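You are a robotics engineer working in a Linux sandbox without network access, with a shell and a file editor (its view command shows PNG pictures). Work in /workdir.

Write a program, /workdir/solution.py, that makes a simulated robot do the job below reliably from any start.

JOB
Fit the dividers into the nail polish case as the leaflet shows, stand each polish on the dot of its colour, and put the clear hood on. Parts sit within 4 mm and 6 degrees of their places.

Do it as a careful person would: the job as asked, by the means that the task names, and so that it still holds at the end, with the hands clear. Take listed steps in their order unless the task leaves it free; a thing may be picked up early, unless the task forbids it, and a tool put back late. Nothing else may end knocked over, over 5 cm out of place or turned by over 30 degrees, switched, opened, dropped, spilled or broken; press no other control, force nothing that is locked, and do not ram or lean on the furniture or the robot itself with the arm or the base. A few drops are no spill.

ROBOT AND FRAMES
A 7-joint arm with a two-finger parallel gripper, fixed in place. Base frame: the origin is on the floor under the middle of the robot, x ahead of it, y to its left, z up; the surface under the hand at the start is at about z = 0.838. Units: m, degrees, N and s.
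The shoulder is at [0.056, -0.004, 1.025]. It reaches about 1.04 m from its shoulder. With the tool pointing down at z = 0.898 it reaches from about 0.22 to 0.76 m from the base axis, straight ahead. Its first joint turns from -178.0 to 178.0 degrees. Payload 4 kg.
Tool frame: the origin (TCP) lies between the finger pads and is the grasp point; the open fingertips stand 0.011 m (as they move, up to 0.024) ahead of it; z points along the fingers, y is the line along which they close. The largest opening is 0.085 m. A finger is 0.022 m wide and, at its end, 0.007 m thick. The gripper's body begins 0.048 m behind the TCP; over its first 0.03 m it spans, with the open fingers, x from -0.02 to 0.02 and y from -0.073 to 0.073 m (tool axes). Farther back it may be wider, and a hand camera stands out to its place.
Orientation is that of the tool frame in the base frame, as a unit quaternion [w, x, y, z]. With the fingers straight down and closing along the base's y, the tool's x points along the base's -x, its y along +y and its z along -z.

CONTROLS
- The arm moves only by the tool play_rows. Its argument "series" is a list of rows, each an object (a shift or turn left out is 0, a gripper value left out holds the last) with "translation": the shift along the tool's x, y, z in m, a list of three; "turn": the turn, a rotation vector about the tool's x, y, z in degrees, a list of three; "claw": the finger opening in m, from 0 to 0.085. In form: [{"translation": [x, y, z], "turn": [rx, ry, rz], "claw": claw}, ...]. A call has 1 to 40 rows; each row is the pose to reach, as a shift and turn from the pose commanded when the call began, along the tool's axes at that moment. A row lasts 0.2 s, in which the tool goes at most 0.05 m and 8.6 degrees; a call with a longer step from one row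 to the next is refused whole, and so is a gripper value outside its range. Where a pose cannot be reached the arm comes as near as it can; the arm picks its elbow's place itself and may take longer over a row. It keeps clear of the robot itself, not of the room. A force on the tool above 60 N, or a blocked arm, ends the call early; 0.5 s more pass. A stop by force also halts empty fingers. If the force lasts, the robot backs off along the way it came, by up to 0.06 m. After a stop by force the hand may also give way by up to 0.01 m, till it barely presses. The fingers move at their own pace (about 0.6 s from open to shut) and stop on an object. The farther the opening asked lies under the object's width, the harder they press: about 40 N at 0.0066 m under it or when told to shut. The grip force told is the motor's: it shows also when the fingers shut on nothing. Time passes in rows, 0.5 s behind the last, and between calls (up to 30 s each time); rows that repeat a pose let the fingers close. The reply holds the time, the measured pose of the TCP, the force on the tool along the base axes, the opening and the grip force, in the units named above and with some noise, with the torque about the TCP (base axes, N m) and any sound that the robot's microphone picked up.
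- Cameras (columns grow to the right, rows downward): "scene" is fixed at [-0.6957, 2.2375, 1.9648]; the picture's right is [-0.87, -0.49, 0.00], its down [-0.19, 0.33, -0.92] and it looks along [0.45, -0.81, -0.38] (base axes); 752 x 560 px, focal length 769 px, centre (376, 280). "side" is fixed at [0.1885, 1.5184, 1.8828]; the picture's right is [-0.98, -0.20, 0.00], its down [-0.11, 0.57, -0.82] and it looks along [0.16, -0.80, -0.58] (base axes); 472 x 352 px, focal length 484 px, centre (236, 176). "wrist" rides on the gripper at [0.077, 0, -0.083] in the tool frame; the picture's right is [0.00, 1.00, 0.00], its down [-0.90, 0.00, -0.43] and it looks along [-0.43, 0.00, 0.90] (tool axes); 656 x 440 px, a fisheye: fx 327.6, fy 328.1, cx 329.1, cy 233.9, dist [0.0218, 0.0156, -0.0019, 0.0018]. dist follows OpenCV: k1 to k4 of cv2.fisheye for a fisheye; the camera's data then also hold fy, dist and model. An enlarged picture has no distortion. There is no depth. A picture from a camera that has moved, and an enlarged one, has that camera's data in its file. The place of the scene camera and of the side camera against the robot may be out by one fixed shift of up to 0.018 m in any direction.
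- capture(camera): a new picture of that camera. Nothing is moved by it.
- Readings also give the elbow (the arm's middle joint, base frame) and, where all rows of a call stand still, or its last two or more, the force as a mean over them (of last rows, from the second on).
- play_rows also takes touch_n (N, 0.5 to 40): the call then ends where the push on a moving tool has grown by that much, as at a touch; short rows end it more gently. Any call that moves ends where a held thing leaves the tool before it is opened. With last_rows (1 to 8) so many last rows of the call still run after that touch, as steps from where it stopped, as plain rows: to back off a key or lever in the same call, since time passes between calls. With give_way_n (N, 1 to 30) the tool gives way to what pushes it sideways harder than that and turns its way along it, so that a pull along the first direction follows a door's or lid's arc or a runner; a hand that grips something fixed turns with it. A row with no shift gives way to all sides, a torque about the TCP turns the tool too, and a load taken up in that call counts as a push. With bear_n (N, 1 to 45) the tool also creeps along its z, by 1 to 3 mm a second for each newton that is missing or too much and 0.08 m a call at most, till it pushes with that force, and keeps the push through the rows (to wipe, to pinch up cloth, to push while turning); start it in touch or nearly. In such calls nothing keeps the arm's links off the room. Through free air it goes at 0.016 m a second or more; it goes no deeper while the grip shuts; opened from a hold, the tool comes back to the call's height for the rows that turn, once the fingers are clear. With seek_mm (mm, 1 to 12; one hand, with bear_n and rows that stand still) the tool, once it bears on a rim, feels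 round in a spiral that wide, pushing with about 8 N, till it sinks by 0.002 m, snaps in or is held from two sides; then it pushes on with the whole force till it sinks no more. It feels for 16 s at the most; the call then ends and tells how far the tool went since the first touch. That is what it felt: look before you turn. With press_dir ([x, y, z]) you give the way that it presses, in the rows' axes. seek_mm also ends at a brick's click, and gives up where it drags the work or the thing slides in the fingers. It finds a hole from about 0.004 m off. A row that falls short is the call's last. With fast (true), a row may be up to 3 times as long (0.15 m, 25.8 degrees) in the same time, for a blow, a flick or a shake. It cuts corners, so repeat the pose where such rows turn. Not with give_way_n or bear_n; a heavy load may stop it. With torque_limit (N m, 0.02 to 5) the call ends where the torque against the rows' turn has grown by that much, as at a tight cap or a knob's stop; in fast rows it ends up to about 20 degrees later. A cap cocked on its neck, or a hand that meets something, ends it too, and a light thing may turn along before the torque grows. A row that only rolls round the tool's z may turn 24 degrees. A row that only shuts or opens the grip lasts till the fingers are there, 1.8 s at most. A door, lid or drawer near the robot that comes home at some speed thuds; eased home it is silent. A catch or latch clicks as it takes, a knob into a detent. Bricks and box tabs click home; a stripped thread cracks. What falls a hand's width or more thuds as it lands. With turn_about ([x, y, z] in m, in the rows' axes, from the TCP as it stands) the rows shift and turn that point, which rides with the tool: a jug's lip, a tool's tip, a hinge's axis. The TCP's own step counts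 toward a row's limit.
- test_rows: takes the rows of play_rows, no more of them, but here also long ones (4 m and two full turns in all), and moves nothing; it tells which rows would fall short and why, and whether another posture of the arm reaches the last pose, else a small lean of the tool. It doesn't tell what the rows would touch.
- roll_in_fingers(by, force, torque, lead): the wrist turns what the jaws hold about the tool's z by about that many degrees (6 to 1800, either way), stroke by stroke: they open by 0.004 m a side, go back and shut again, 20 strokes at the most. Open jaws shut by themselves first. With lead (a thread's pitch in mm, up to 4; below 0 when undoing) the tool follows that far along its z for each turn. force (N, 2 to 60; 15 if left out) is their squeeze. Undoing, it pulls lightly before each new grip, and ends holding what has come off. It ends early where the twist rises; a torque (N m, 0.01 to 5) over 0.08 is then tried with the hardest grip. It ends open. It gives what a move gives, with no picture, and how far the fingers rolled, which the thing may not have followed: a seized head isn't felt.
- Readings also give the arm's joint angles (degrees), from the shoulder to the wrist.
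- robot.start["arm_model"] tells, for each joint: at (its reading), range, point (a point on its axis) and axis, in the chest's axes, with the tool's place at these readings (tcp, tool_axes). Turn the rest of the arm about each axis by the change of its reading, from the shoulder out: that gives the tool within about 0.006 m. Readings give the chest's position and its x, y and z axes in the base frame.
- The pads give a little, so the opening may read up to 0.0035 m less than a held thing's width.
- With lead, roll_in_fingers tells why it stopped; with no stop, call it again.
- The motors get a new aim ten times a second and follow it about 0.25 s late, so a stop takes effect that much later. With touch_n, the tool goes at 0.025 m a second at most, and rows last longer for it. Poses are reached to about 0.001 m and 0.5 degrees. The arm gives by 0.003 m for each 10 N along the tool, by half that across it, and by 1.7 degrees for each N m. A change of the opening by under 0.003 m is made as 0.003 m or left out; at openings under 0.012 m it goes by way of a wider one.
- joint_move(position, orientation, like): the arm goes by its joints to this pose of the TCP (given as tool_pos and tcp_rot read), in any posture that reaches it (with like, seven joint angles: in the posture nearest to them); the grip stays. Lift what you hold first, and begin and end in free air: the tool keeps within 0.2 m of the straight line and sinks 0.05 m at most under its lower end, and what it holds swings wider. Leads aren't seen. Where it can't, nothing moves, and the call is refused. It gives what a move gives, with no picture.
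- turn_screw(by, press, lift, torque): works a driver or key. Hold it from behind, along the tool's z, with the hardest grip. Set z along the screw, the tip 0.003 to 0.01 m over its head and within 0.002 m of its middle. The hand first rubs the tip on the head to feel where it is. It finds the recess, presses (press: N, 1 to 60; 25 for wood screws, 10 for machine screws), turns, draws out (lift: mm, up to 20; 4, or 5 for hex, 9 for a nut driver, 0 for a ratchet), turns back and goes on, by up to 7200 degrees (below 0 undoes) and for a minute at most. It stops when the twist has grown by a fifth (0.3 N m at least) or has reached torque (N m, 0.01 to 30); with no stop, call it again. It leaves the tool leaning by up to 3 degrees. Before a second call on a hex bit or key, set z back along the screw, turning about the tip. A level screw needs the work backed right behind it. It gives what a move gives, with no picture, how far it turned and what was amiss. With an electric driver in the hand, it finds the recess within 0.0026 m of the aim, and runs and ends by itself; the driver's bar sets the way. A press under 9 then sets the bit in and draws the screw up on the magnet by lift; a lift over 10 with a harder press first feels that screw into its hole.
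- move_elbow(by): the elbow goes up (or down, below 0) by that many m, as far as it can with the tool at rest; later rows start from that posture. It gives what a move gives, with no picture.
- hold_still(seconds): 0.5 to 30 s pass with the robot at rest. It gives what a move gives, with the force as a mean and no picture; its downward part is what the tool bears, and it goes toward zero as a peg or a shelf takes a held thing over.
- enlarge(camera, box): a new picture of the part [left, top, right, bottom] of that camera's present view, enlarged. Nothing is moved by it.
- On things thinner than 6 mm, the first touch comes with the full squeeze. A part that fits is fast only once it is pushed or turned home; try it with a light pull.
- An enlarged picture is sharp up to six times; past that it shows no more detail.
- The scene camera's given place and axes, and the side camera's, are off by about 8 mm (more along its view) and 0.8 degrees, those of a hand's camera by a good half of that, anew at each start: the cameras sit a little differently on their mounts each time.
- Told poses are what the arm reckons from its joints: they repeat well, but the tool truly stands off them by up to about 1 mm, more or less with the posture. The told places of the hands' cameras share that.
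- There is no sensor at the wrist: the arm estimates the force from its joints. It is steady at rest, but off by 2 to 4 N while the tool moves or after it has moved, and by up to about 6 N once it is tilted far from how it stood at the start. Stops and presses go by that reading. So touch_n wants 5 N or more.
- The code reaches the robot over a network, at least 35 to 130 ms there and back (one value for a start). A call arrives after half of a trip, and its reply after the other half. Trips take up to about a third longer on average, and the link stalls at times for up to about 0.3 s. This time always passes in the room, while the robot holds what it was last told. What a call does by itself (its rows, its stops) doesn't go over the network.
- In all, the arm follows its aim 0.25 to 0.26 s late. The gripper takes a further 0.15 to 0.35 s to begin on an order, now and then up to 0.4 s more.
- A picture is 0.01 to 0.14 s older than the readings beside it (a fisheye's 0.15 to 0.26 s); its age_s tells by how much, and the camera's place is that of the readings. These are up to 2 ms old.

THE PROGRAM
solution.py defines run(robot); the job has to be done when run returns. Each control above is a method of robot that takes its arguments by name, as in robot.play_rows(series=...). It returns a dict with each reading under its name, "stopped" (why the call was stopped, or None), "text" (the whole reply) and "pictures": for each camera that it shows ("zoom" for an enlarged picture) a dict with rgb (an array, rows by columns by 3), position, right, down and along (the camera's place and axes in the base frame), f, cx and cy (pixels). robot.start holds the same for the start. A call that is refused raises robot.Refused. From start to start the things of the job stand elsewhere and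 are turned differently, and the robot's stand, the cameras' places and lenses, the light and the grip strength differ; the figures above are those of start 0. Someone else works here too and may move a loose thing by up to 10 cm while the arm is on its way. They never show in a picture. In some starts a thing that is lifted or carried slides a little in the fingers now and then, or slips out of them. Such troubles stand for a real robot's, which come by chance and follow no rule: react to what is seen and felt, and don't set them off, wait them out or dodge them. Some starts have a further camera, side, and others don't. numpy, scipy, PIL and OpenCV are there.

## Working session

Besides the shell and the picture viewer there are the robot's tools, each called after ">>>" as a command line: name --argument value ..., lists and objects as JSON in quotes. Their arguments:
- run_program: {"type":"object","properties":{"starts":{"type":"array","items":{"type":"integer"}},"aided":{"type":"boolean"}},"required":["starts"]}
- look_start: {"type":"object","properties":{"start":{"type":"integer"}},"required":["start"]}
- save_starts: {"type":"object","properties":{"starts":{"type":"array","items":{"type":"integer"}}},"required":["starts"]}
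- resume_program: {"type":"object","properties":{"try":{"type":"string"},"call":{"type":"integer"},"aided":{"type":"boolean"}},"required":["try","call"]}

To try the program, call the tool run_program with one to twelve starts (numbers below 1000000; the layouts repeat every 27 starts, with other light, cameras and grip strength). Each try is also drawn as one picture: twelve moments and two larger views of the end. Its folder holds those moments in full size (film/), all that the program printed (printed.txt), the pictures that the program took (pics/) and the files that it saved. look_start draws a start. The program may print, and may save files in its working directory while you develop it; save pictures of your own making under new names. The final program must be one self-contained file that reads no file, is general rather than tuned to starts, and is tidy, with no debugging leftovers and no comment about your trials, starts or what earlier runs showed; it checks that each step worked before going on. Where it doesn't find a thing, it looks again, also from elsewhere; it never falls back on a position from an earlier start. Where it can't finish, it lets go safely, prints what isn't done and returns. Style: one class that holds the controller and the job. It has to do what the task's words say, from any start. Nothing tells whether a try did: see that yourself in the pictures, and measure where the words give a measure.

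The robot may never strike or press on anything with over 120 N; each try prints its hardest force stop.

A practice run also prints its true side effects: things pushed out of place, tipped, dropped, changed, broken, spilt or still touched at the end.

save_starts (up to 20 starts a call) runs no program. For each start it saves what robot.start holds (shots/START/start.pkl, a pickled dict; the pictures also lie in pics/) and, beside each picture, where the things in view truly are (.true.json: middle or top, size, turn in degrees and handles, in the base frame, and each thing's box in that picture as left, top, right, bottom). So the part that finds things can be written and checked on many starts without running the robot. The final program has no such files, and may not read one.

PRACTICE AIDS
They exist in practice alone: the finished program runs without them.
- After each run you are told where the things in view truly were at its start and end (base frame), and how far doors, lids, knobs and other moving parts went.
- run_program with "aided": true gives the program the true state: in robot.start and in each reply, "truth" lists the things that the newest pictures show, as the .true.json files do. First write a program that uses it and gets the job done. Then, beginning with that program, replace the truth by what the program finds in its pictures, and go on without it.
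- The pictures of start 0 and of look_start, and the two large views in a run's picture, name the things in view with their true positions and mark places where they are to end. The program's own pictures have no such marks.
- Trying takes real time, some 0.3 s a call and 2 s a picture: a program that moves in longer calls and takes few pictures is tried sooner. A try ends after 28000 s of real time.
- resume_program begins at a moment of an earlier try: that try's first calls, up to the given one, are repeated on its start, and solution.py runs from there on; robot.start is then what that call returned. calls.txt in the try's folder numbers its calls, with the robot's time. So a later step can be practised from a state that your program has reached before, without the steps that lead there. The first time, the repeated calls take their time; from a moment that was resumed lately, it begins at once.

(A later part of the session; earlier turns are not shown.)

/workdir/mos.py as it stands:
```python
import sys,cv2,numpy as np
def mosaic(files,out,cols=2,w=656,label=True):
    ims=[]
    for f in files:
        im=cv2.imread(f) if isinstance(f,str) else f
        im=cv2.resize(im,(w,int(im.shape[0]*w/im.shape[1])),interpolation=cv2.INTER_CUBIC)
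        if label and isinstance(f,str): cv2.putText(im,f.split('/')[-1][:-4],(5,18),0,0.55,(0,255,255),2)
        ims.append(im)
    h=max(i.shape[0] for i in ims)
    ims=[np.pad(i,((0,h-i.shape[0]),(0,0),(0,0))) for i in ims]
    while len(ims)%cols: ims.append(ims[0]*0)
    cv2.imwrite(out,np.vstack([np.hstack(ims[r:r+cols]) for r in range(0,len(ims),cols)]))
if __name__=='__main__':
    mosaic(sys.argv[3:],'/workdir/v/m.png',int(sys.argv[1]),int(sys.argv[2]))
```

```bash
cd /workdir && wc -l src/*.py && cat mk.py rec.py dev.py lg.sh
```

```text
  279 src/a_head.py
  255 src/b_fit.py
  167 src/c_find.py
  203 src/d_room.py
   63 src/e_arm.py
  123 src/e_plan.py
  469 src/f_robot.py
 1559 total
"""python3 mk.py [--final] [extra files]: build solution.py. Lines ending in #D are for development only."""
import glob,sys,re
final='--final' in sys.argv
src=''.join(open(f).read() for f in sorted(glob.glob('/workdir/src/*.py')))
if final:
    src=''.join(l for l in src.splitlines(True) if not l.rstrip().endswith('#D'))
else:
    src+=open('/workdir/rec.py').read()+''.join(open(f).read() for f in sys.argv[1:])
open('/workdir/solution.py','w').write(src)


# ---- development only
import pickle, time
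_log = None
def fmt(f): return '%s yaw %.1f tilt %s'%((f[:3,3]*1e3).round(1),np.degrees(azimuth(f[:3,0])),np.degrees(np.cross(UP,f[:3,2])[:2]).round(1))
def note(*a):
    global _log
    if _log is None: _log=open('log.txt','w')
    print('[%d]'%Rec.n,*[fmt(x) if isinstance(x,np.ndarray) and x.shape==(4,4) else round(float(x),4) if isinstance(x,(float,np.floating)) else x for x in a],file=_log,flush=True)
def change_text(a,b):
    c=change_between(a,b); return 'd%s r%s'%((c[:3]*1e3).round(1),np.degrees(c[3:]).round(1))
def plan_text(p,th):
    t=th[p.name]@p.pick@p.grasp.tool; g=p.goal@p.put@p.grasp.tool
    ti=lambda t:np.degrees(np.arccos(min(1,-t[2,2])))
    return 'm%.1f e%.2f w%d lean %d>%d q7 %d>%d'%(p.merit,p.ease,p.grasp.width*1e3,round(ti(t)),round(ti(g)),joints_for(t)[6],joints_for(g)[6])
def dump(name,x): pickle.dump(x,open(name,'wb'))
class Rec:
    n=0
    def __init__(s,robot):
        s.r=robot; s.start=robot.start; s.Refused=robot.Refused; s.f=open('rec.pk','wb'); s.save('start',{},robot.start)
    def save(s,name,kw,rep):
        rep=dict(rep)
        if rep.get('pictures'):
            rep['pictures']={k:{**p,'rgb':cv2.imencode('.png',p['rgb'])[1]} for k,p in rep['pictures'].items() if k in('wrist','zoom')}
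        pickle.dump((name,kw,rep),s.f); s.f.flush()
    def __getattr__(s,name):
        def call(**kw):
            rep=getattr(s.r,name)(**kw); Rec.n+=1; s.save(name,kw,rep); return rep
        return call
def run(robot):  # dev
    np.set_printoptions(suppress=True,linewidth=200)
    Fitter(Rec(robot)).work()
import pickle,glob,os,sys,time
import numpy as np, cv2
src=''.join(open(f).read() for f in sorted(glob.glob('/workdir/src/*.py')))
open('/workdir/sol.py','w').write(src)
sys.path.insert(0,'/workdir')
from sol import *
import sol
def oldview(f,mount=np.zeros(6),bal=np.ones(3)/170):
    d=pickle.load(open(f,'rb')); v=read_view(d['pic'],mount,bal,d['w']); v.truth=d['truth']; return v
def bgr(v): return np.clip((v.rgb*v.balance)[:,:,::-1]*170,0,255).astype(np.uint8).copy()
def draw(im,v,frame,outline,col=(0,255,255),k=1):
    _,px,t,n=edge_probe(v,frame,outline)
    for p,tt in zip(px,t): cv2.line(im,tuple((((p-tt*.7+.5)*k-.5)*16).astype(int)),tuple((((p+tt*.7+.5)*k-.5)*16).astype(int)),col,1,cv2.LINE_AA,4)
    return im
from mos import mosaic
def show(ims,cols=3,w=656): mosaic(ims,'/workdir/v/m.png',cols,w)
def g8(a,lo=0,hi=1): return cv2.cvtColor((np.clip((a-lo)/(hi-lo),0,1)*255).astype(np.uint8),cv2.COLOR_GRAY2BGR)
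def lv(f,mount=None):
    d=pickle.load(open(f,'rb')); v=read_view(d['pic'],d['mount'] if mount is None else mount,d['bal'],d['w']); v.truth=d['truth']; v.d=d; return v
def fmt(f): return '%s yaw %.2f tilt %s'%((f[:3,3]*1e3).round(2),np.degrees(azimuth(f[:3,0])),np.degrees(np.cross(UP,f[:3,2])[:2]).round(2))
def big(v,k=1.5): return cv2.resize(bgr(v),None,fx=k,fy=k,interpolation=cv2.INTER_CUBIC)
def tframe(t,z=None): return flat_pose(*t['centre'][:2],t['foot_top_z'][0] if z is None else z,np.radians(t['yaw']))
def tget(v,name): return [t for t in v.truth if t['name']==name]
def records(run):
    out=[]
    with open(f'/workdir/runs/{run}/rec.pk','rb') as f:
        while True:
            try: out.append(pickle.load(f))
            except EOFError: return out
def pic_of(rep):
    p=dict(list(rep['pictures'].values())[0]); p['rgb']=cv2.imdecode(p['rgb'],1); return p
def views_of(run,mount=np.zeros(6),bal=np.ones(3)/170,lo=1,hi=9999):
    V={}; w=.085
    for n,(name,kw,rep) in enumerate(records(run)):
        w=rep.get('grip_width',w)
        if name in('capture','enlarge') and lo<=n<=hi: V[n]=read_view(pic_of(rep),mount,bal,w)
    return V
from tr import truth
LAY=list(range(27))
def data(i):
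    run=[r for r in ('013','012','011','010') if os.path.exists(f'/workdir/runs/{r}_start{i}/cal.pk') and (r,i)!=('013',6)][0]+f'_start{i}'
    m,bal,case,row,n=pickle.load(open(f'/workdir/runs/{run}/cal.pk','rb'))
    V=list(views_of(run,m,bal,lo=n).values())
    T={}
    for t in truth(i): T.setdefault(t['name'],[]).append(t)
    return Record(case=case,row=row,S=[v for v in V if v.dist is not None],Z=[v for v in V if v.dist is None],T=T,run=run,m=m,bal=bal)
def axis_err(f,t):
    c=f[:3,3]+.036*f[:3,2]; return '%s tilt %.0f/%d'%(((c-t['centre'])*1e3).round(1),tilt_of(f),t['tilt'])
def roomim(room,things,k=3):
    solid=room.gaps<0; h=np.where(solid.any(0),room.heights[len(room.heights)-1-np.argmax(solid[::-1],0)],COUNTER)
    im=cv2.applyColorMap((ramp(h,COUNTER,1.16)*255).astype(np.uint8),cv2.COLORMAP_TURBO)
    im[room.board&~solid.any(0)]=(80,140,180); im[room.counter&~room.board&~solid.any(0)]=(90,90,90)
    im=cv2.resize(im,None,fx=k,fy=k,interpolation=cv2.INTER_NEAREST)
    for n,f in things.items():
        p=grid_index(room.grid,carry(f,bounds(n)))*k+k/2
        cv2.polylines(im,[cv2.convexHull(p.astype(np.int32))],True,(255,255,255),1)
    return im[::-1]
np.set_printoptions(suppress=True,linewidth=200)
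def job(run):
    room,th,row,m,bal,n=pickle.load(open(f'/workdir/runs/{run}/room.pk','rb'))
    R=records(run); W=[]; w=.085
    for _,_,rep in R: w=rep.get('grip_width',w); W.append(w)
    return Record(room=room,th=th,row=row,m=m,bal=bal,n=n,R=R,view=lambda k:read_view(pic_of(R[k][2]),m,bal,W[k]))
#!/bin/bash
# lg.sh run pattern before after
grep -n "" runs/$1/log.txt | sed 's/stopped in row \([0-9]*\): the force on the tool changed.*/TOUCH \1/; s/; the commanded pose.*//' | grep -E -B${3:-0} -A${4:-0} "$2" | cut -d: -f2- | cut -c1-190
```

```bash
cd /workdir && cat src/a_head.py src/b_fit.py
```

```text
"""Assemble the nail polish case: dividers, nine polishes, hood."""
from itertools import product
from types import SimpleNamespace as Record

import cv2
import numpy as np
from scipy import ndimage
from scipy.optimize import least_squares
from scipy.spatial.transform import Rotation

# Measures in m. Heights of parts count from their own foot.
COUNTER = 0.838
BOARD = COUNTER + 0.008
FLOOR = COUNTER + 0.012
WALL = 0.034
BASE = np.array([0.078, 0.069])
RIM = np.array([0.0707, 0.0616])
PITCH = np.array([0.046, 0.040])
DOT = 0.012
PLATE, BEVEL = 0.004, 0.001
LENGTH = {'grey': 0.1312, 'brown': 0.1132}
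SLOT = {'grey': 0.023, 'brown': 0.020}
HOOD = np.array([0.0755, 0.0665, 0.0787])
KNOB, KNOB_TOP = 0.012, 0.104
BODY = np.array([[0.0, 0.014], [0.001, 0.0149], [0.029, 0.0149], [0.031, 0.0136], [0.036, 0.008]])
CAP = np.array([[0.037, 0.0082], [0.0705, 0.0076], [0.072, 0.006]])

# The leaflet's order, with each dot's place in the case's own axes.
DOTS = {'teal': (1, 1), 'blue': (0, 1), 'purple': (-1, 1),
        'green': (1, 0), 'white': (0, 0), 'pink': (-1, 0),
        'yellow': (1, -1), 'orange': (0, -1), 'red': (-1, -1)}
# A colour's range of hue, how softly that ends, and the saturations at which it is full and gone again.
PAINT = {'teal': (165, 192, 10, 0.33, 2), 'blue': (215, 240, 10, 0.40, 2), 'purple': (262, 292, 10, 0.40, 2),
         'green': (95, 145, 12, 0.36, 2), 'pink': (308, 343, 8, 0.18, 0.62), 'yellow': (51, 66, 4, 0.38, 2),
         'orange': (20, 34, 4, 0.52, 2), 'red': (348, 371, 7, 0.52, 2), 'wood': (37, 48, 4, 0.20, 0.8),
         'brown': (8, 30, 5, 0.30, 2), 'brass': (44, 58, 4, 0.48, 2)}

UP = np.array([0.0, 0.0, 1.0])
CAMERA = np.array([0.077, 0.0, -0.083])
CAMERA_AXES = np.array([[0.0, -0.9028, -0.43], [1.0, 0.0, 0.0], [0.0, -0.43, 0.9028]])
OPEN = 0.085
RECENT_LAYERS = {}


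# ------------------------------------------------------------------ geometry

def unit(v):
    return v / np.maximum(np.linalg.norm(v, axis=-1, keepdims=True), 1e-12)


def ramp(x, low, high):
    return np.clip((x - low) / (high - low), 0.0, 1.0)


def wrap(angle, period=2 * np.pi):
    return (angle + period / 2) % period - period / 2


def spin(vector):
    return cv2.Rodrigues(np.asarray(vector, float))[0]


def turn_of(axes):
    return Rotation.from_matrix(axes).as_rotvec()


def heading(angle):
    return np.array([np.cos(angle), np.sin(angle), 0.0])


def azimuth(v):
    return np.arctan2(v[1], v[0])


def level(point, z):
    return np.array([point[0], point[1], z])


def pose(place, axes):
    matrix = np.eye(4)
    matrix[:3, :3], matrix[:3, 3] = axes, place
    return matrix


def flat_pose(x, y, z, yaw):
    return pose([x, y, z], spin(yaw * UP))


def shifted(frame, shift):
    return pose(frame[:3, 3] + shift, frame[:3, :3])


def nudged(frame, change):
    """The frame shifted along, and turned about, its own axes."""
    return frame @ pose(change[:3], spin(change[3:6]))


def change_between(frame, other):
    change = np.linalg.inv(frame) @ other
    return np.concatenate([change[:3, 3], turn_of(change[:3, :3])])


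def carry(frame, points):
    return points @ frame[:3, :3].T + frame[:3, 3]


def tilt_of(frame):
    return np.degrees(np.arccos(np.clip(frame[2, 2], -1, 1)))


def along(axis):
    """Axes whose z is the given direction."""
    x = unit(np.cross(axis, UP)) if abs(axis[2]) < 0.9 else unit(np.cross([0.0, 1.0, 0.0], axis))
    return np.column_stack([x, np.cross(axis, x), axis])


def hand_axes(yaw, lean=0.0):
    """Fingers down, the tool's x along yaw, the fingers leaning that way by lean."""
    return spin(yaw * UP) @ np.diag([1.0, -1.0, -1.0]) @ spin([0.0, lean, 0.0])


def reach_of_tips(opening):
    """How far the fingertips stand ahead of the TCP."""
    return 0.024 - 0.93 * (0.0571 - np.sqrt(0.0571 ** 2 - (opening / 2 - 0.005) ** 2))


def corners(xs, ys, zs):
    return np.array([[x, y, z] for x in xs for y in ys for z in zs])


def finger_hulls(opening):
    """The fingers and their links as convex point sets in the tool's axes."""
    y, tip = opening / 2, reach_of_tips(opening)
    knee = 0.062 + 0.011 * opening / OPEN
    hulls = [np.vstack([corners((-0.011, 0.011), (y, y + 0.0075), (tip,)),
                        corners((-0.011, 0.011), (y, y + 0.013), (tip - 0.018, tip - 0.038))]),
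             np.vstack([corners((-0.018, 0.018), (y, y + 0.029), (tip - 0.038,)),
                        corners((-0.02, 0.02), (0.004, knee), (-0.062, -0.078))])]
    return hulls + [hull * [1, -1, 1] for hull in hulls]


# ------------------------------------------------------------------ pictures

def project(view, points):
    local = (points - view.place) @ view.axes
    x, y, z = local[..., 0], local[..., 1], local[..., 2]
    if view.dist is None:
        scale = 1 / np.maximum(z, 1e-3)
    else:
        radius = np.maximum(np.hypot(x, y), 1e-9)
        angle = np.arctan2(radius, z)
        scale = angle * np.polyval([*view.dist[::-1], 1.0], np.minimum(angle, 1.4) ** 2) / radius
    return np.stack([view.fx * x * scale + view.cx, view.fy * y * scale + view.cy], -1)


def sample(image, pixels):
    """The image's values at these pixels, 0 outside it."""
    flat = np.clip(pixels.reshape(-1, 2), -9, 9999).astype(np.float32)
    grid = np.vstack([flat, np.zeros((-len(flat) % 1024, 2), np.float32)]).reshape(-1, 1024, 2)
    values = cv2.remap(np.asarray(image, np.float32), grid, None, cv2.INTER_LINEAR)
    return values.reshape(-1, *image.shape[2:])[:len(flat)].reshape(*pixels.shape[:-1], *image.shape[2:])


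def blur(image, sigma):
    return cv2.GaussianBlur(image, (0, 0), sigma)


def aim(view, mount):
    """Set the view's place and axes from the told ones and the camera's error on its mount."""
    true = nudged(view.told, mount)
    view.place, view.axes = true[:3, 3], true[:3, :3]
    view.tool = view.told @ np.linalg.inv(pose(CAMERA, CAMERA_AXES))


def read_view(picture, mount, balance, opening):
    left, _, right = np.linalg.svd(np.column_stack([picture[k] for k in ('right', 'down', 'along')]))
    fisheye = picture.get('model') == 'fisheye'
    view = Record(told=pose(picture['position'], left @ right), fx=picture['f'],
                  fy=picture.get('fy', picture['f']), cx=picture['cx'] - 0.3 * fisheye,
                  cy=picture['cy'] - 0.4 * fisheye, dist=np.array(picture['dist']) if fisheye else None,
                  rgb=picture['rgb'], balance=np.float32(balance), token=object(),
                  ground=np.zeros(picture['rgb'].shape[:2], bool))
    aim(view, mount)
    clear = np.ones(view.rgb.shape[:2], np.uint8)
    for hull in finger_hulls(opening) + [corners((-0.021, 0.021), (-0.043, 0.043), (-0.048, -0.078))]:
        dense = (hull[:, None, None] + np.linspace(0, 1, 5)[:, None] * (hull - hull[:, None])[:, :, None])
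        pixels = np.clip(project(view, carry(view.tool, dense.reshape(-1, 3))), -2e4, 2e4)
        cv2.fillConvexPoly(clear, cv2.convexHull(pixels.round().astype(np.int32)), 0)
    margin = 2 * int(0.012 * view.fx) + 1
    view.clear = cv2.erode(clear, np.ones((margin, margin), np.uint8))
    return view


def speckle(view):
    """Where an enlarged picture shows the counter's grain, whose edges run every way."""
    millimetre = np.clip(view.fx * 1e-3 * max(-view.axes[2, 2], 0.5) / (view.place[2] - COUNTER), 1.3, 12)
    smooth = blur(layer(view, 'edges')[..., 0], 0.5 * millimetre)
    slopes = np.stack([cv2.Sobel(smooth, -1, 1, 0), cv2.Sobel(smooth, -1, 0, 1)]) * millimetre / 8
    dx, dy = slopes / (np.hypot(*slopes) + 0.02)
    xx, xy, yy = (blur(square, 1.5 * millimetre) for square in (dx * dx, dx * dy, dy * dy))
    return ramp(blur(xx + yy - np.hypot(xx - yy, 2 * xy), millimetre), 0.06, 0.2)


def hsv_of(view):
    return cv2.split(cv2.cvtColor(blur(view.rgb * view.balance, 0.8), cv2.COLOR_RGB2HSV))


def log_of(view):
    return np.log(blur(view.rgb * view.balance, 0.7) + 0.1)


def draw_layer(view, name):
    if name == 'edges':
        red, green, blue = cv2.split(log_of(view))
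        return cv2.merge([(red + green + blue) / 3, 2 * (red - green), 2 * (green - blue)])
    if name == 'tint':
        return log_of(view) @ np.float32([2.5, -5, 2.5])
    if name == 'ground':
        return speckle(view) if view.dist is None else view.ground
    hue, saturation, value = hsv_of(view)
    if name == 'light':
        return np.log(value + 0.1)
    if name == 'dark':
        return ramp(value, 0.75, 0.4) * ramp(saturation, 0.45, 0.3)
    if name in ('white', 'grey'):
        return (ramp(saturation, 0.24, 0.14) * ramp(log_of(view) @ np.float32([0.5, 0.5, -1]), 0.16, 0.07)
                * (ramp(value, 0.4, 0.7) if name == 'white' else ramp(value, 1.35, 1.15)) * (1 - layer(view, 'ground')))
    low, high, soft, full, gone = PAINT[name]
    return (ramp(abs(wrap(hue - (low + high) / 2, 360)) - (high - low) / 2, soft, 0) * ramp(value, 0.05, 0.12)
            * ramp(saturation, 0.6 * full, full) * ramp(saturation, gone, gone - 0.12))


def layer(view, name):
    """A picture of how much each pixel looks like the named colour or kind of surface."""
    key = view.token, name
    image = RECENT_LAYERS.pop(key) if key in RECENT_LAYERS else np.asarray(draw_layer(view, name), np.float32)
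    RECENT_LAYERS[key] = image
    while sum(kept.nbytes for kept in RECENT_LAYERS.values()) > 55e6:
        del RECENT_LAYERS[next(iter(RECENT_LAYERS))]
    return image


def plan_grid(low, high, step):
    xs, ys = np.arange(low[0], high[0], step), np.arange(low[1], high[1], step)
    return np.stack([*np.meshgrid(xs, ys), np.zeros((len(ys), len(xs)))], -1).astype(np.float32)


def plan_map(views, name, grid, z):
    """A layer seen from above on the plane at z, as a mean over the views."""
    total, weight = 0.0, 0.3
    for view in views:
        pixels = project(view, grid + z * UP)
        clear = sample(view.clear, pixels)
        total, weight = total + clear * sample(layer(view, name), pixels), weight + clear
    return (total / weight).astype(np.float32)


def peaks(score, count, apart):
    rows, columns = np.nonzero(score == ndimage.maximum_filter(score, apart))
    order = np.argsort(-score[rows, columns])[:count]
    return list(zip(rows[order], columns[order]))


def scan(views, pattern, centre, reach, yaws, count, step=0.002):
    """The best (score, x, y, yaw) of a pattern of (layer, z, points, weight) near the centre."""
    half = int(max(np.linalg.norm(points, axis=1).max() for _, _, points, _ in pattern) / step) + 2
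    grid = plan_grid(centre[:2] - reach - half * step, centre[:2] + reach + half * step, step)
    maps = {key: blur(plan_map(views, key[0], grid, key[1]), 0.7) for key in {part[:2] for part in pattern}}
    rows, columns = grid.shape[0] - 2 * half, grid.shape[1] - 2 * half
    best, best_yaw = np.full((rows, columns), -9, np.float32), np.zeros((rows, columns))
    for yaw in yaws:
        score = np.zeros((rows, columns), np.float32)
        for name, z, points, weight in pattern:
            for i, j in np.round(points @ spin(yaw * UP)[:2, :2].T / step).astype(int) + half:
                score += maps[name, z][j:j + rows, i:i + columns] * np.float32(weight / len(points))
        best_yaw[score > best] = yaw
        best = np.maximum(best, score)
    return [(float(best[j, i]), *grid[j + half, i + half, :2].astype(float), best_yaw[j, i])
            for j, i in peaks(best, count, int(0.03 / step))]


# ------------------------------------------------------------------ outlines
# An outline gives, for a camera at `eye` in the thing's own axes, points on the thing's edges,
# the tangent at each (half the stretch that the point stands for) and the way out of the thing.

def line(start, end, out, spacing=0.008):
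    start, end = np.array(start, float), np.array(end, float)
    count = max(1, round(np.linalg.norm(end - start) / spacing))
    points = start + (np.arange(count)[:, None] + 0.5) / count * (end - start)
    return np.hstack([points, np.tile((end - start) / count * 0.45, (count, 1)), np.tile(out, (count, 1))])


def ring(centre, radius, count):
    out = np.array([heading(a) for a in np.arange(count) * 2 * np.pi / count])
    return np.hstack([centre + radius * out, np.cross(UP, out) * radius * 1.6 / count, out])


def frame_lines(half, z, inset=0.004, sign=1):
    (a, b), (c, d) = half, half - inset
    return np.vstack([line([-c, s * b, z], [c, s * b, z], [0, s * sign, 0]) for s in (-1, 1)]
                     + [line([s * a, -d, z], [s * a, d, z], [s * sign, 0, 0]) for s in (-1, 1)])


def box_edges(low, high, eye, creases=True, spacing=0.008):
    """The edges of a box that the eye sees: its silhouette and, if asked, those inside it."""
    found = []
    for k in range(3):
        i, j = (k + 1) % 3, (k + 2) % 3
        for si, sj in ((-1, -1), (-1, 1), (1, -1), (1, 1)):
            start, out = np.array(low, float), np.zeros(3)
            start[i], start[j] = (low, high)[si > 0][i], (low, high)[sj > 0][j]
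            out[i], out[j] = si, sj
            faces = int(si * (eye[i] - start[i]) > 0) + int(sj * (eye[j] - start[j]) > 0)
            if faces == 1 or (faces == 2 and creases):
                end = start.copy()
                end[k] = high[k]
                found.append(line(start, end, out, spacing))
    return np.vstack(found)


def behind(points, eye, z):
    """Where the lines from the eye to the points cross the height z."""
    return points[:, :2] + (eye[:2] - points[:, :2]) * (z - points[:, 2:3]) / (eye[2] - points[:, 2:3])


def dots_outline(eye, colours=DOTS):
    edges = np.vstack([ring(level(PITCH * DOTS[colour], 0.0), DOT, 16) for colour in colours])
    return edges[np.all(abs(behind(edges[:, :3], eye, WALL)) < RIM - 0.008, axis=1)]


def case_outline(eye):
    base = box_edges(level(-BASE, -0.012), level(BASE, 0.0), eye, creases=False)
    base = base[np.any(abs(behind(base[:, :3], eye, WALL)) > RIM + 0.002, axis=1)]
    return np.vstack([frame_lines(RIM, WALL), frame_lines(RIM - PLATE, WALL, sign=-1), base])


def divider_outline(eye, kind):
    half, slot = LENGTH[kind] / 2, SLOT[kind]
    edges = box_edges([-half, -PLATE / 2, 0.0], [half, PLATE / 2, WALL], eye, spacing=0.005)
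    open_side = WALL if kind == 'grey' else 0.0
    edges = edges[(abs(abs(edges[:, 0]) - slot) > 0.0045) | (abs(edges[:, 2] - open_side) > 1e-4)]
    near = np.sign(eye[1]) * PLATE / 2
    cuts = [line([x, near, WALL / 2], [x, near, open_side], [-side, 0, 0], 0.006)
            for side in (-1, 1) for x in (side * 0.0026 - slot, side * 0.0026 + slot)]
    if kind == 'grey':
        cuts += [line([x, -PLATE / 2, WALL], [x, PLATE / 2, WALL], [-side, 0, 0])
                 for side in (-1, 1) for x in (side * 0.0028 - slot, side * 0.0028 + slot)]
    return np.vstack([edges] + cuts)


def divider_ends(eye, kind):
    """The short edges, with their bevels, that an eye in the divider's own plane sees."""
    half, low = LENGTH[kind] / 2, WALL - BEVEL
    marks = [(half + BEVEL, BEVEL), (half + BEVEL, low), (half, WALL), (-half, WALL)]
    if kind == 'grey':
        marks += [(slot + x, z) for slot in (-SLOT[kind], SLOT[kind]) for x, z in ((0.0036, WALL), (-0.0026, low), (-0.0036, WALL))]
    return np.array([[np.sign(eye[0]) * x, 0, z, 0, 0.0013, 0, 1, 0, 0] for x, z in marks])


def hood_outline(eye):
    return box_edges(level(-HOOD, 0.0), HOOD, eye, creases=False, spacing=0.012)


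def turned_outline(eye, profile, spacing=0.006):
    """The silhouette of a convex turned part, given as rows of height and radius."""
    ray = unit(profile[:, 0].mean() * UP - eye)
    side = unit(np.cross(UP, ray) + [1e-9, 0.0, 0.0])
    ahead = np.cross(ray, side)
    angles = (np.arange(16) + 0.5) * np.pi / 8
    out = np.cos(angles)[:, None] * side + np.sin(angles)[:, None] * ahead
    rim = profile[np.argmax(out[:, 2:] * profile[:, 0] + np.hypot(out[:, :1], out[:, 1:2]) * profile[:, 1], 1)]
    parts = [np.hstack([rim[:, :1] * UP + rim[:, 1:] * unit(out * [1, 1, 0]), np.cross(ray, out) * 0.0012, out])]
    first, last = profile[profile[:, 1] > 0.9 * profile[:, 1].max()][[0, -1], 0]
    for height in np.arange(first + 0.003, last - 0.002, spacing / max(ahead[2], 0.2)):
        radius = np.interp(height, *profile.T)
        parts += [np.hstack([height * UP + s * radius * side, ahead * 0.002, s * side])[None] for s in (-1, 1)]
    return np.vstack(parts)


def covered(points, eye, profile, margin):
    """Whether the eye sees the points within a turned part's silhouette."""
    rays = unit(points - eye)
    heights = np.linspace(profile[0, 0], profile[-1, 0], 12)
    crossings = eye + rays[:, None] * ((heights - eye[2]) / np.where(abs(rays[:, 2:]) < 1e-6, 1e-6, rays[:, 2:]))[..., None]
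    return np.any(np.hypot(crossings[..., 0], crossings[..., 1]) < np.interp(heights, *profile.T) + margin, 1)


def polish_outline(eye):
    body, cap = turned_outline(eye, BODY), turned_outline(eye, CAP)
    return np.vstack([body[~covered(body[:, :3], eye, CAP, 0.002)], cap[~covered(cap[:, :3], eye, BODY, 0.002)]])


def collar_outline(eye):
    """The two edges of the gold ring under a bottle's cap, on the side that faces the eye."""
    edges = np.vstack([ring(height * UP, 0.0084, 24) for height in (0.037, 0.040)])
    facing = edges[:, 6:] @ unit(eye - 0.038 * UP) > 0.7 * np.hypot(*unit(eye - 0.038 * UP)[:2])
    return edges[facing & (unit(eye - 0.038 * UP)[2] > -0.5)]


def knob_outline(eye):
    return turned_outline(eye, np.array([[KNOB_TOP - 0.018, KNOB], [KNOB_TOP - 0.002, KNOB], [KNOB_TOP, KNOB - 0.002]]))


# ------------------------------------------------------------------ fitting

def eye_of(view, frame):
    return (view.place - frame[:3, 3]) @ frame[:3, :3]


def edge_probe(view, frame, outline):
    """The outline's points that the view shows, with their pixels, tangents and outward normals."""
    edges = outline(eye_of(view, frame))
    pixels, ahead, outside = project(view, carry(frame, np.stack(
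        [edges[:, :3], edges[:, :3] + edges[:, 3:6], edges[:, :3] + 0.001 * edges[:, 6:]])))
    tangents = ahead - pixels
    normals = unit(tangents[:, ::-1] * [1, -1])
    normals *= np.where(np.sum(normals * (outside - pixels), 1) < 0, -1, 1)[:, None]
    seen = (sample(view.clear, pixels) > 0.99) & (np.linalg.norm(tangents, axis=1) > 0.7)
    return edges[seen, :3], pixels[seen], tangents[seen], normals[seen]


def edge_strength(view, name, pixels, tangents, normals, span):
    """How strong an edge crosses each normal, pixel by pixel from -span to span."""
    steps = np.arange(-span - 1, span + 2)
    spots = (pixels[:, None, None] + steps[:, None, None] * normals[:, None, None]
             + np.linspace(-1, 1, 5)[:, None] * tangents[:, None, None])
    values = sample(layer(view, name), spots).mean(2)
    drop = values[:, :-2] - values[:, 2:]
    strength = np.linalg.norm(drop, axis=2) if drop.ndim == 3 else np.maximum(drop, 0)
    return strength * (sample(view.clear, spots[:, :, 2]) > 0.99)[:, 1:-1]


def nearest_edges(strength, expected, window):
    """The offset and strength of the best edge near each expected offset."""
    span, rows = strength.shape[1] // 2, np.arange(len(strength))
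    offsets = np.arange(-span, span + 1)
    crest = np.zeros_like(strength)
    crest[:, 1:-1] = strength[:, 1:-1] * (strength[:, 1:-1] >= np.maximum(strength[:, :-2], strength[:, 2:]))
    near = np.exp(-0.5 * ((offsets - expected[:, None]) / np.reshape(window, (-1, 1))) ** 2)
    k = np.clip(np.argmax(np.sqrt(crest) * near, 1), 1, 2 * span - 1)
    before, top, after = strength[rows, k - 1], crest[rows, k], strength[rows, k + 1]
    return k - span + np.clip(0.5 * (before - after) / np.minimum(before - 2 * top + after, -1e-6), -1, 1), top


def fit(views, frame, cues, spread, pivot=None, rounds=3):
    """Fit a thing's pose to its edges. cues: (outline, layer, weight); spread: the doubt about the
    pose, three shifts in mm and three turns in degrees, in its own axes or the pivot's. Gives the
    pose and, from 0 to 1, how well its edges are borne out."""
    offset_of_pivot = np.eye(4) if pivot is None else np.linalg.inv(frame) @ pivot

    def changed(by):
        return nudged(frame @ offset_of_pivot, by) @ np.linalg.inv(offset_of_pivot)

    spread = np.array(spread, float) * np.repeat([1e-3, np.pi / 180], 3)
    random, total, support = np.random.default_rng(0), np.zeros(6), 0.0
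    for stage in range(rounds):
        reach = 0.3 ** stage
        rows = []
        for view in views:
            for outline, name, weight in cues:
                points, pixels, tangents, normals = edge_probe(view, frame, outline)
                if not len(points):
                    continue
                moved = np.stack([carry(changed(1e-4 * way), points) for way in np.eye(6)])
                slope = np.sum((project(view, moved) - pixels) * normals, 2).T * spread * 1e4
                scale = view.fx * 1e-3 / np.linalg.norm(carry(frame, points) - view.place, axis=1)
                rows.append((view, name, pixels, tangents, normals, slope, scale, np.full(len(points), weight)))
        if not rows:
            return frame, 0.0
        slope, scale, weight = (np.concatenate([row[k] for row in rows]) for k in (5, 6, 7))
        span = int(np.clip(2.5 * reach * np.linalg.norm(slope, axis=1).max(), 8, 120))
        strength = np.vstack([edge_strength(*row[:5], span) for row in rows])
        typical = max(np.median(strength.max(1)), 0.04)
        merit = (strength / (strength + typical) * weight[:, None]).astype(np.float32)

        change, index = np.zeros(6), np.arange(len(slope))
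        for width in reach * np.array([1.0, 0.5, 0.25, 0.1])[stage:]:
            smooth = ndimage.gaussian_filter1d(merit, max(0.7, 0.15 * width * np.median(np.linalg.norm(slope, axis=1))))
            trials = change + width * random.standard_normal((1200, 6)) * random.uniform(0, 1.3, (1200, 1))
            at = np.clip(np.round(trials @ slope.T).astype(int) + span, 0, 2 * span)
            change = trials[np.argmax(smooth[index, at].sum(1) / weight.sum() - 0.004 * ((total + trials) ** 2).sum(1))]

        window = np.maximum(1.2, 0.5 * scale)
        for _ in range(4):
            offset, top = nearest_edges(strength, slope @ change, window)
            sure = top / (top + 0.5 * typical)
            trust = weight * sure / (1 + ((offset - slope @ change) / (0.6 * window)) ** 2) ** 2 / window ** 2
            change = np.linalg.solve(slope.T * trust @ slope + np.eye(6), slope.T @ (trust * offset) - total)
        borne = ramp(abs(offset - slope @ change), 1.6 * window, 0.8 * window) * ramp(top, 0.02, 0.08)
        support = float(np.sum(weight * borne) / (weight.sum() + 5))
        frame, total = changed(change * spread), total + change
    return frame, support


def contrast(views, frame, outline, name, depth=0.003):
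    """How much more of a layer lies just inside the outline than just outside it."""
    inside, outside, count = 0.0, 0.0, 8.0
    for view in views:
        edges = outline(eye_of(view, frame))
        pixels = project(view, carry(frame, edges[:, :3] + np.reshape([-depth, depth], (2, 1, 1)) * unit(edges[:, 6:])))
        seen = sample(view.clear, pixels).min(0)
        values = sample(layer(view, name), pixels) * seen
        inside, outside, count = inside + values[0].sum(), outside + values[1].sum(), count + seen.sum()
    return float((inside - outside) / count)


def calibrate(views, case, mount):
    """Fit the camera's error on its mount, and the case's pose, to the dots in several views."""
    state = np.concatenate([mount, case[:3, 3], [azimuth(case[:3, 0])]])
    for window in (6.0, 3.0, 1.5):
        marks = []
        for view in views:
            aim(view, state[:6])
            guess = find_case([view], case[:3, 3], 0.05)[0][1] if window > 5 else flat_pose(*state[6:])
            seen, support = fit([view], guess, [(dots_outline, 'light', 1.0)],
                                np.array([1, 1, 1, 0.15, 0.15, 0.4]) * window, rounds=2)
            points, pixels, tangents, normals = edge_probe(view, seen, dots_outline)
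            if support > 0.5:
                offset, _ = nearest_edges(edge_strength(view, 'light', pixels, tangents, normals, 6), 0 * pixels[:, 0], 1.5)
                marks.append((view, points, pixels + offset[:, None] * normals, normals))

        def misfit(trial):
            errors = [trial[:3] / 0.004, trial[3:6] / 0.007, [(trial[8] - FLOOR) / 0.00005]]
            for mark_view, mark_points, mark_pixels, mark_normals in marks:
                aim(mark_view, trial[:6])
                error = np.sum((project(mark_view, carry(flat_pose(*trial[6:]), mark_points)) - mark_pixels) * mark_normals, 1)
                errors.append(error / (1 + (error / (2 * window)) ** 2) ** 0.25)
            return np.concatenate(errors)

        if len(marks) < 4:
            return None
        result = least_squares(misfit, state, x_scale=1e-3)
        state = result.x
    return (state[:6], flat_pose(*state[6:])) if np.median(abs(result.fun)) < 1.0 else None
```

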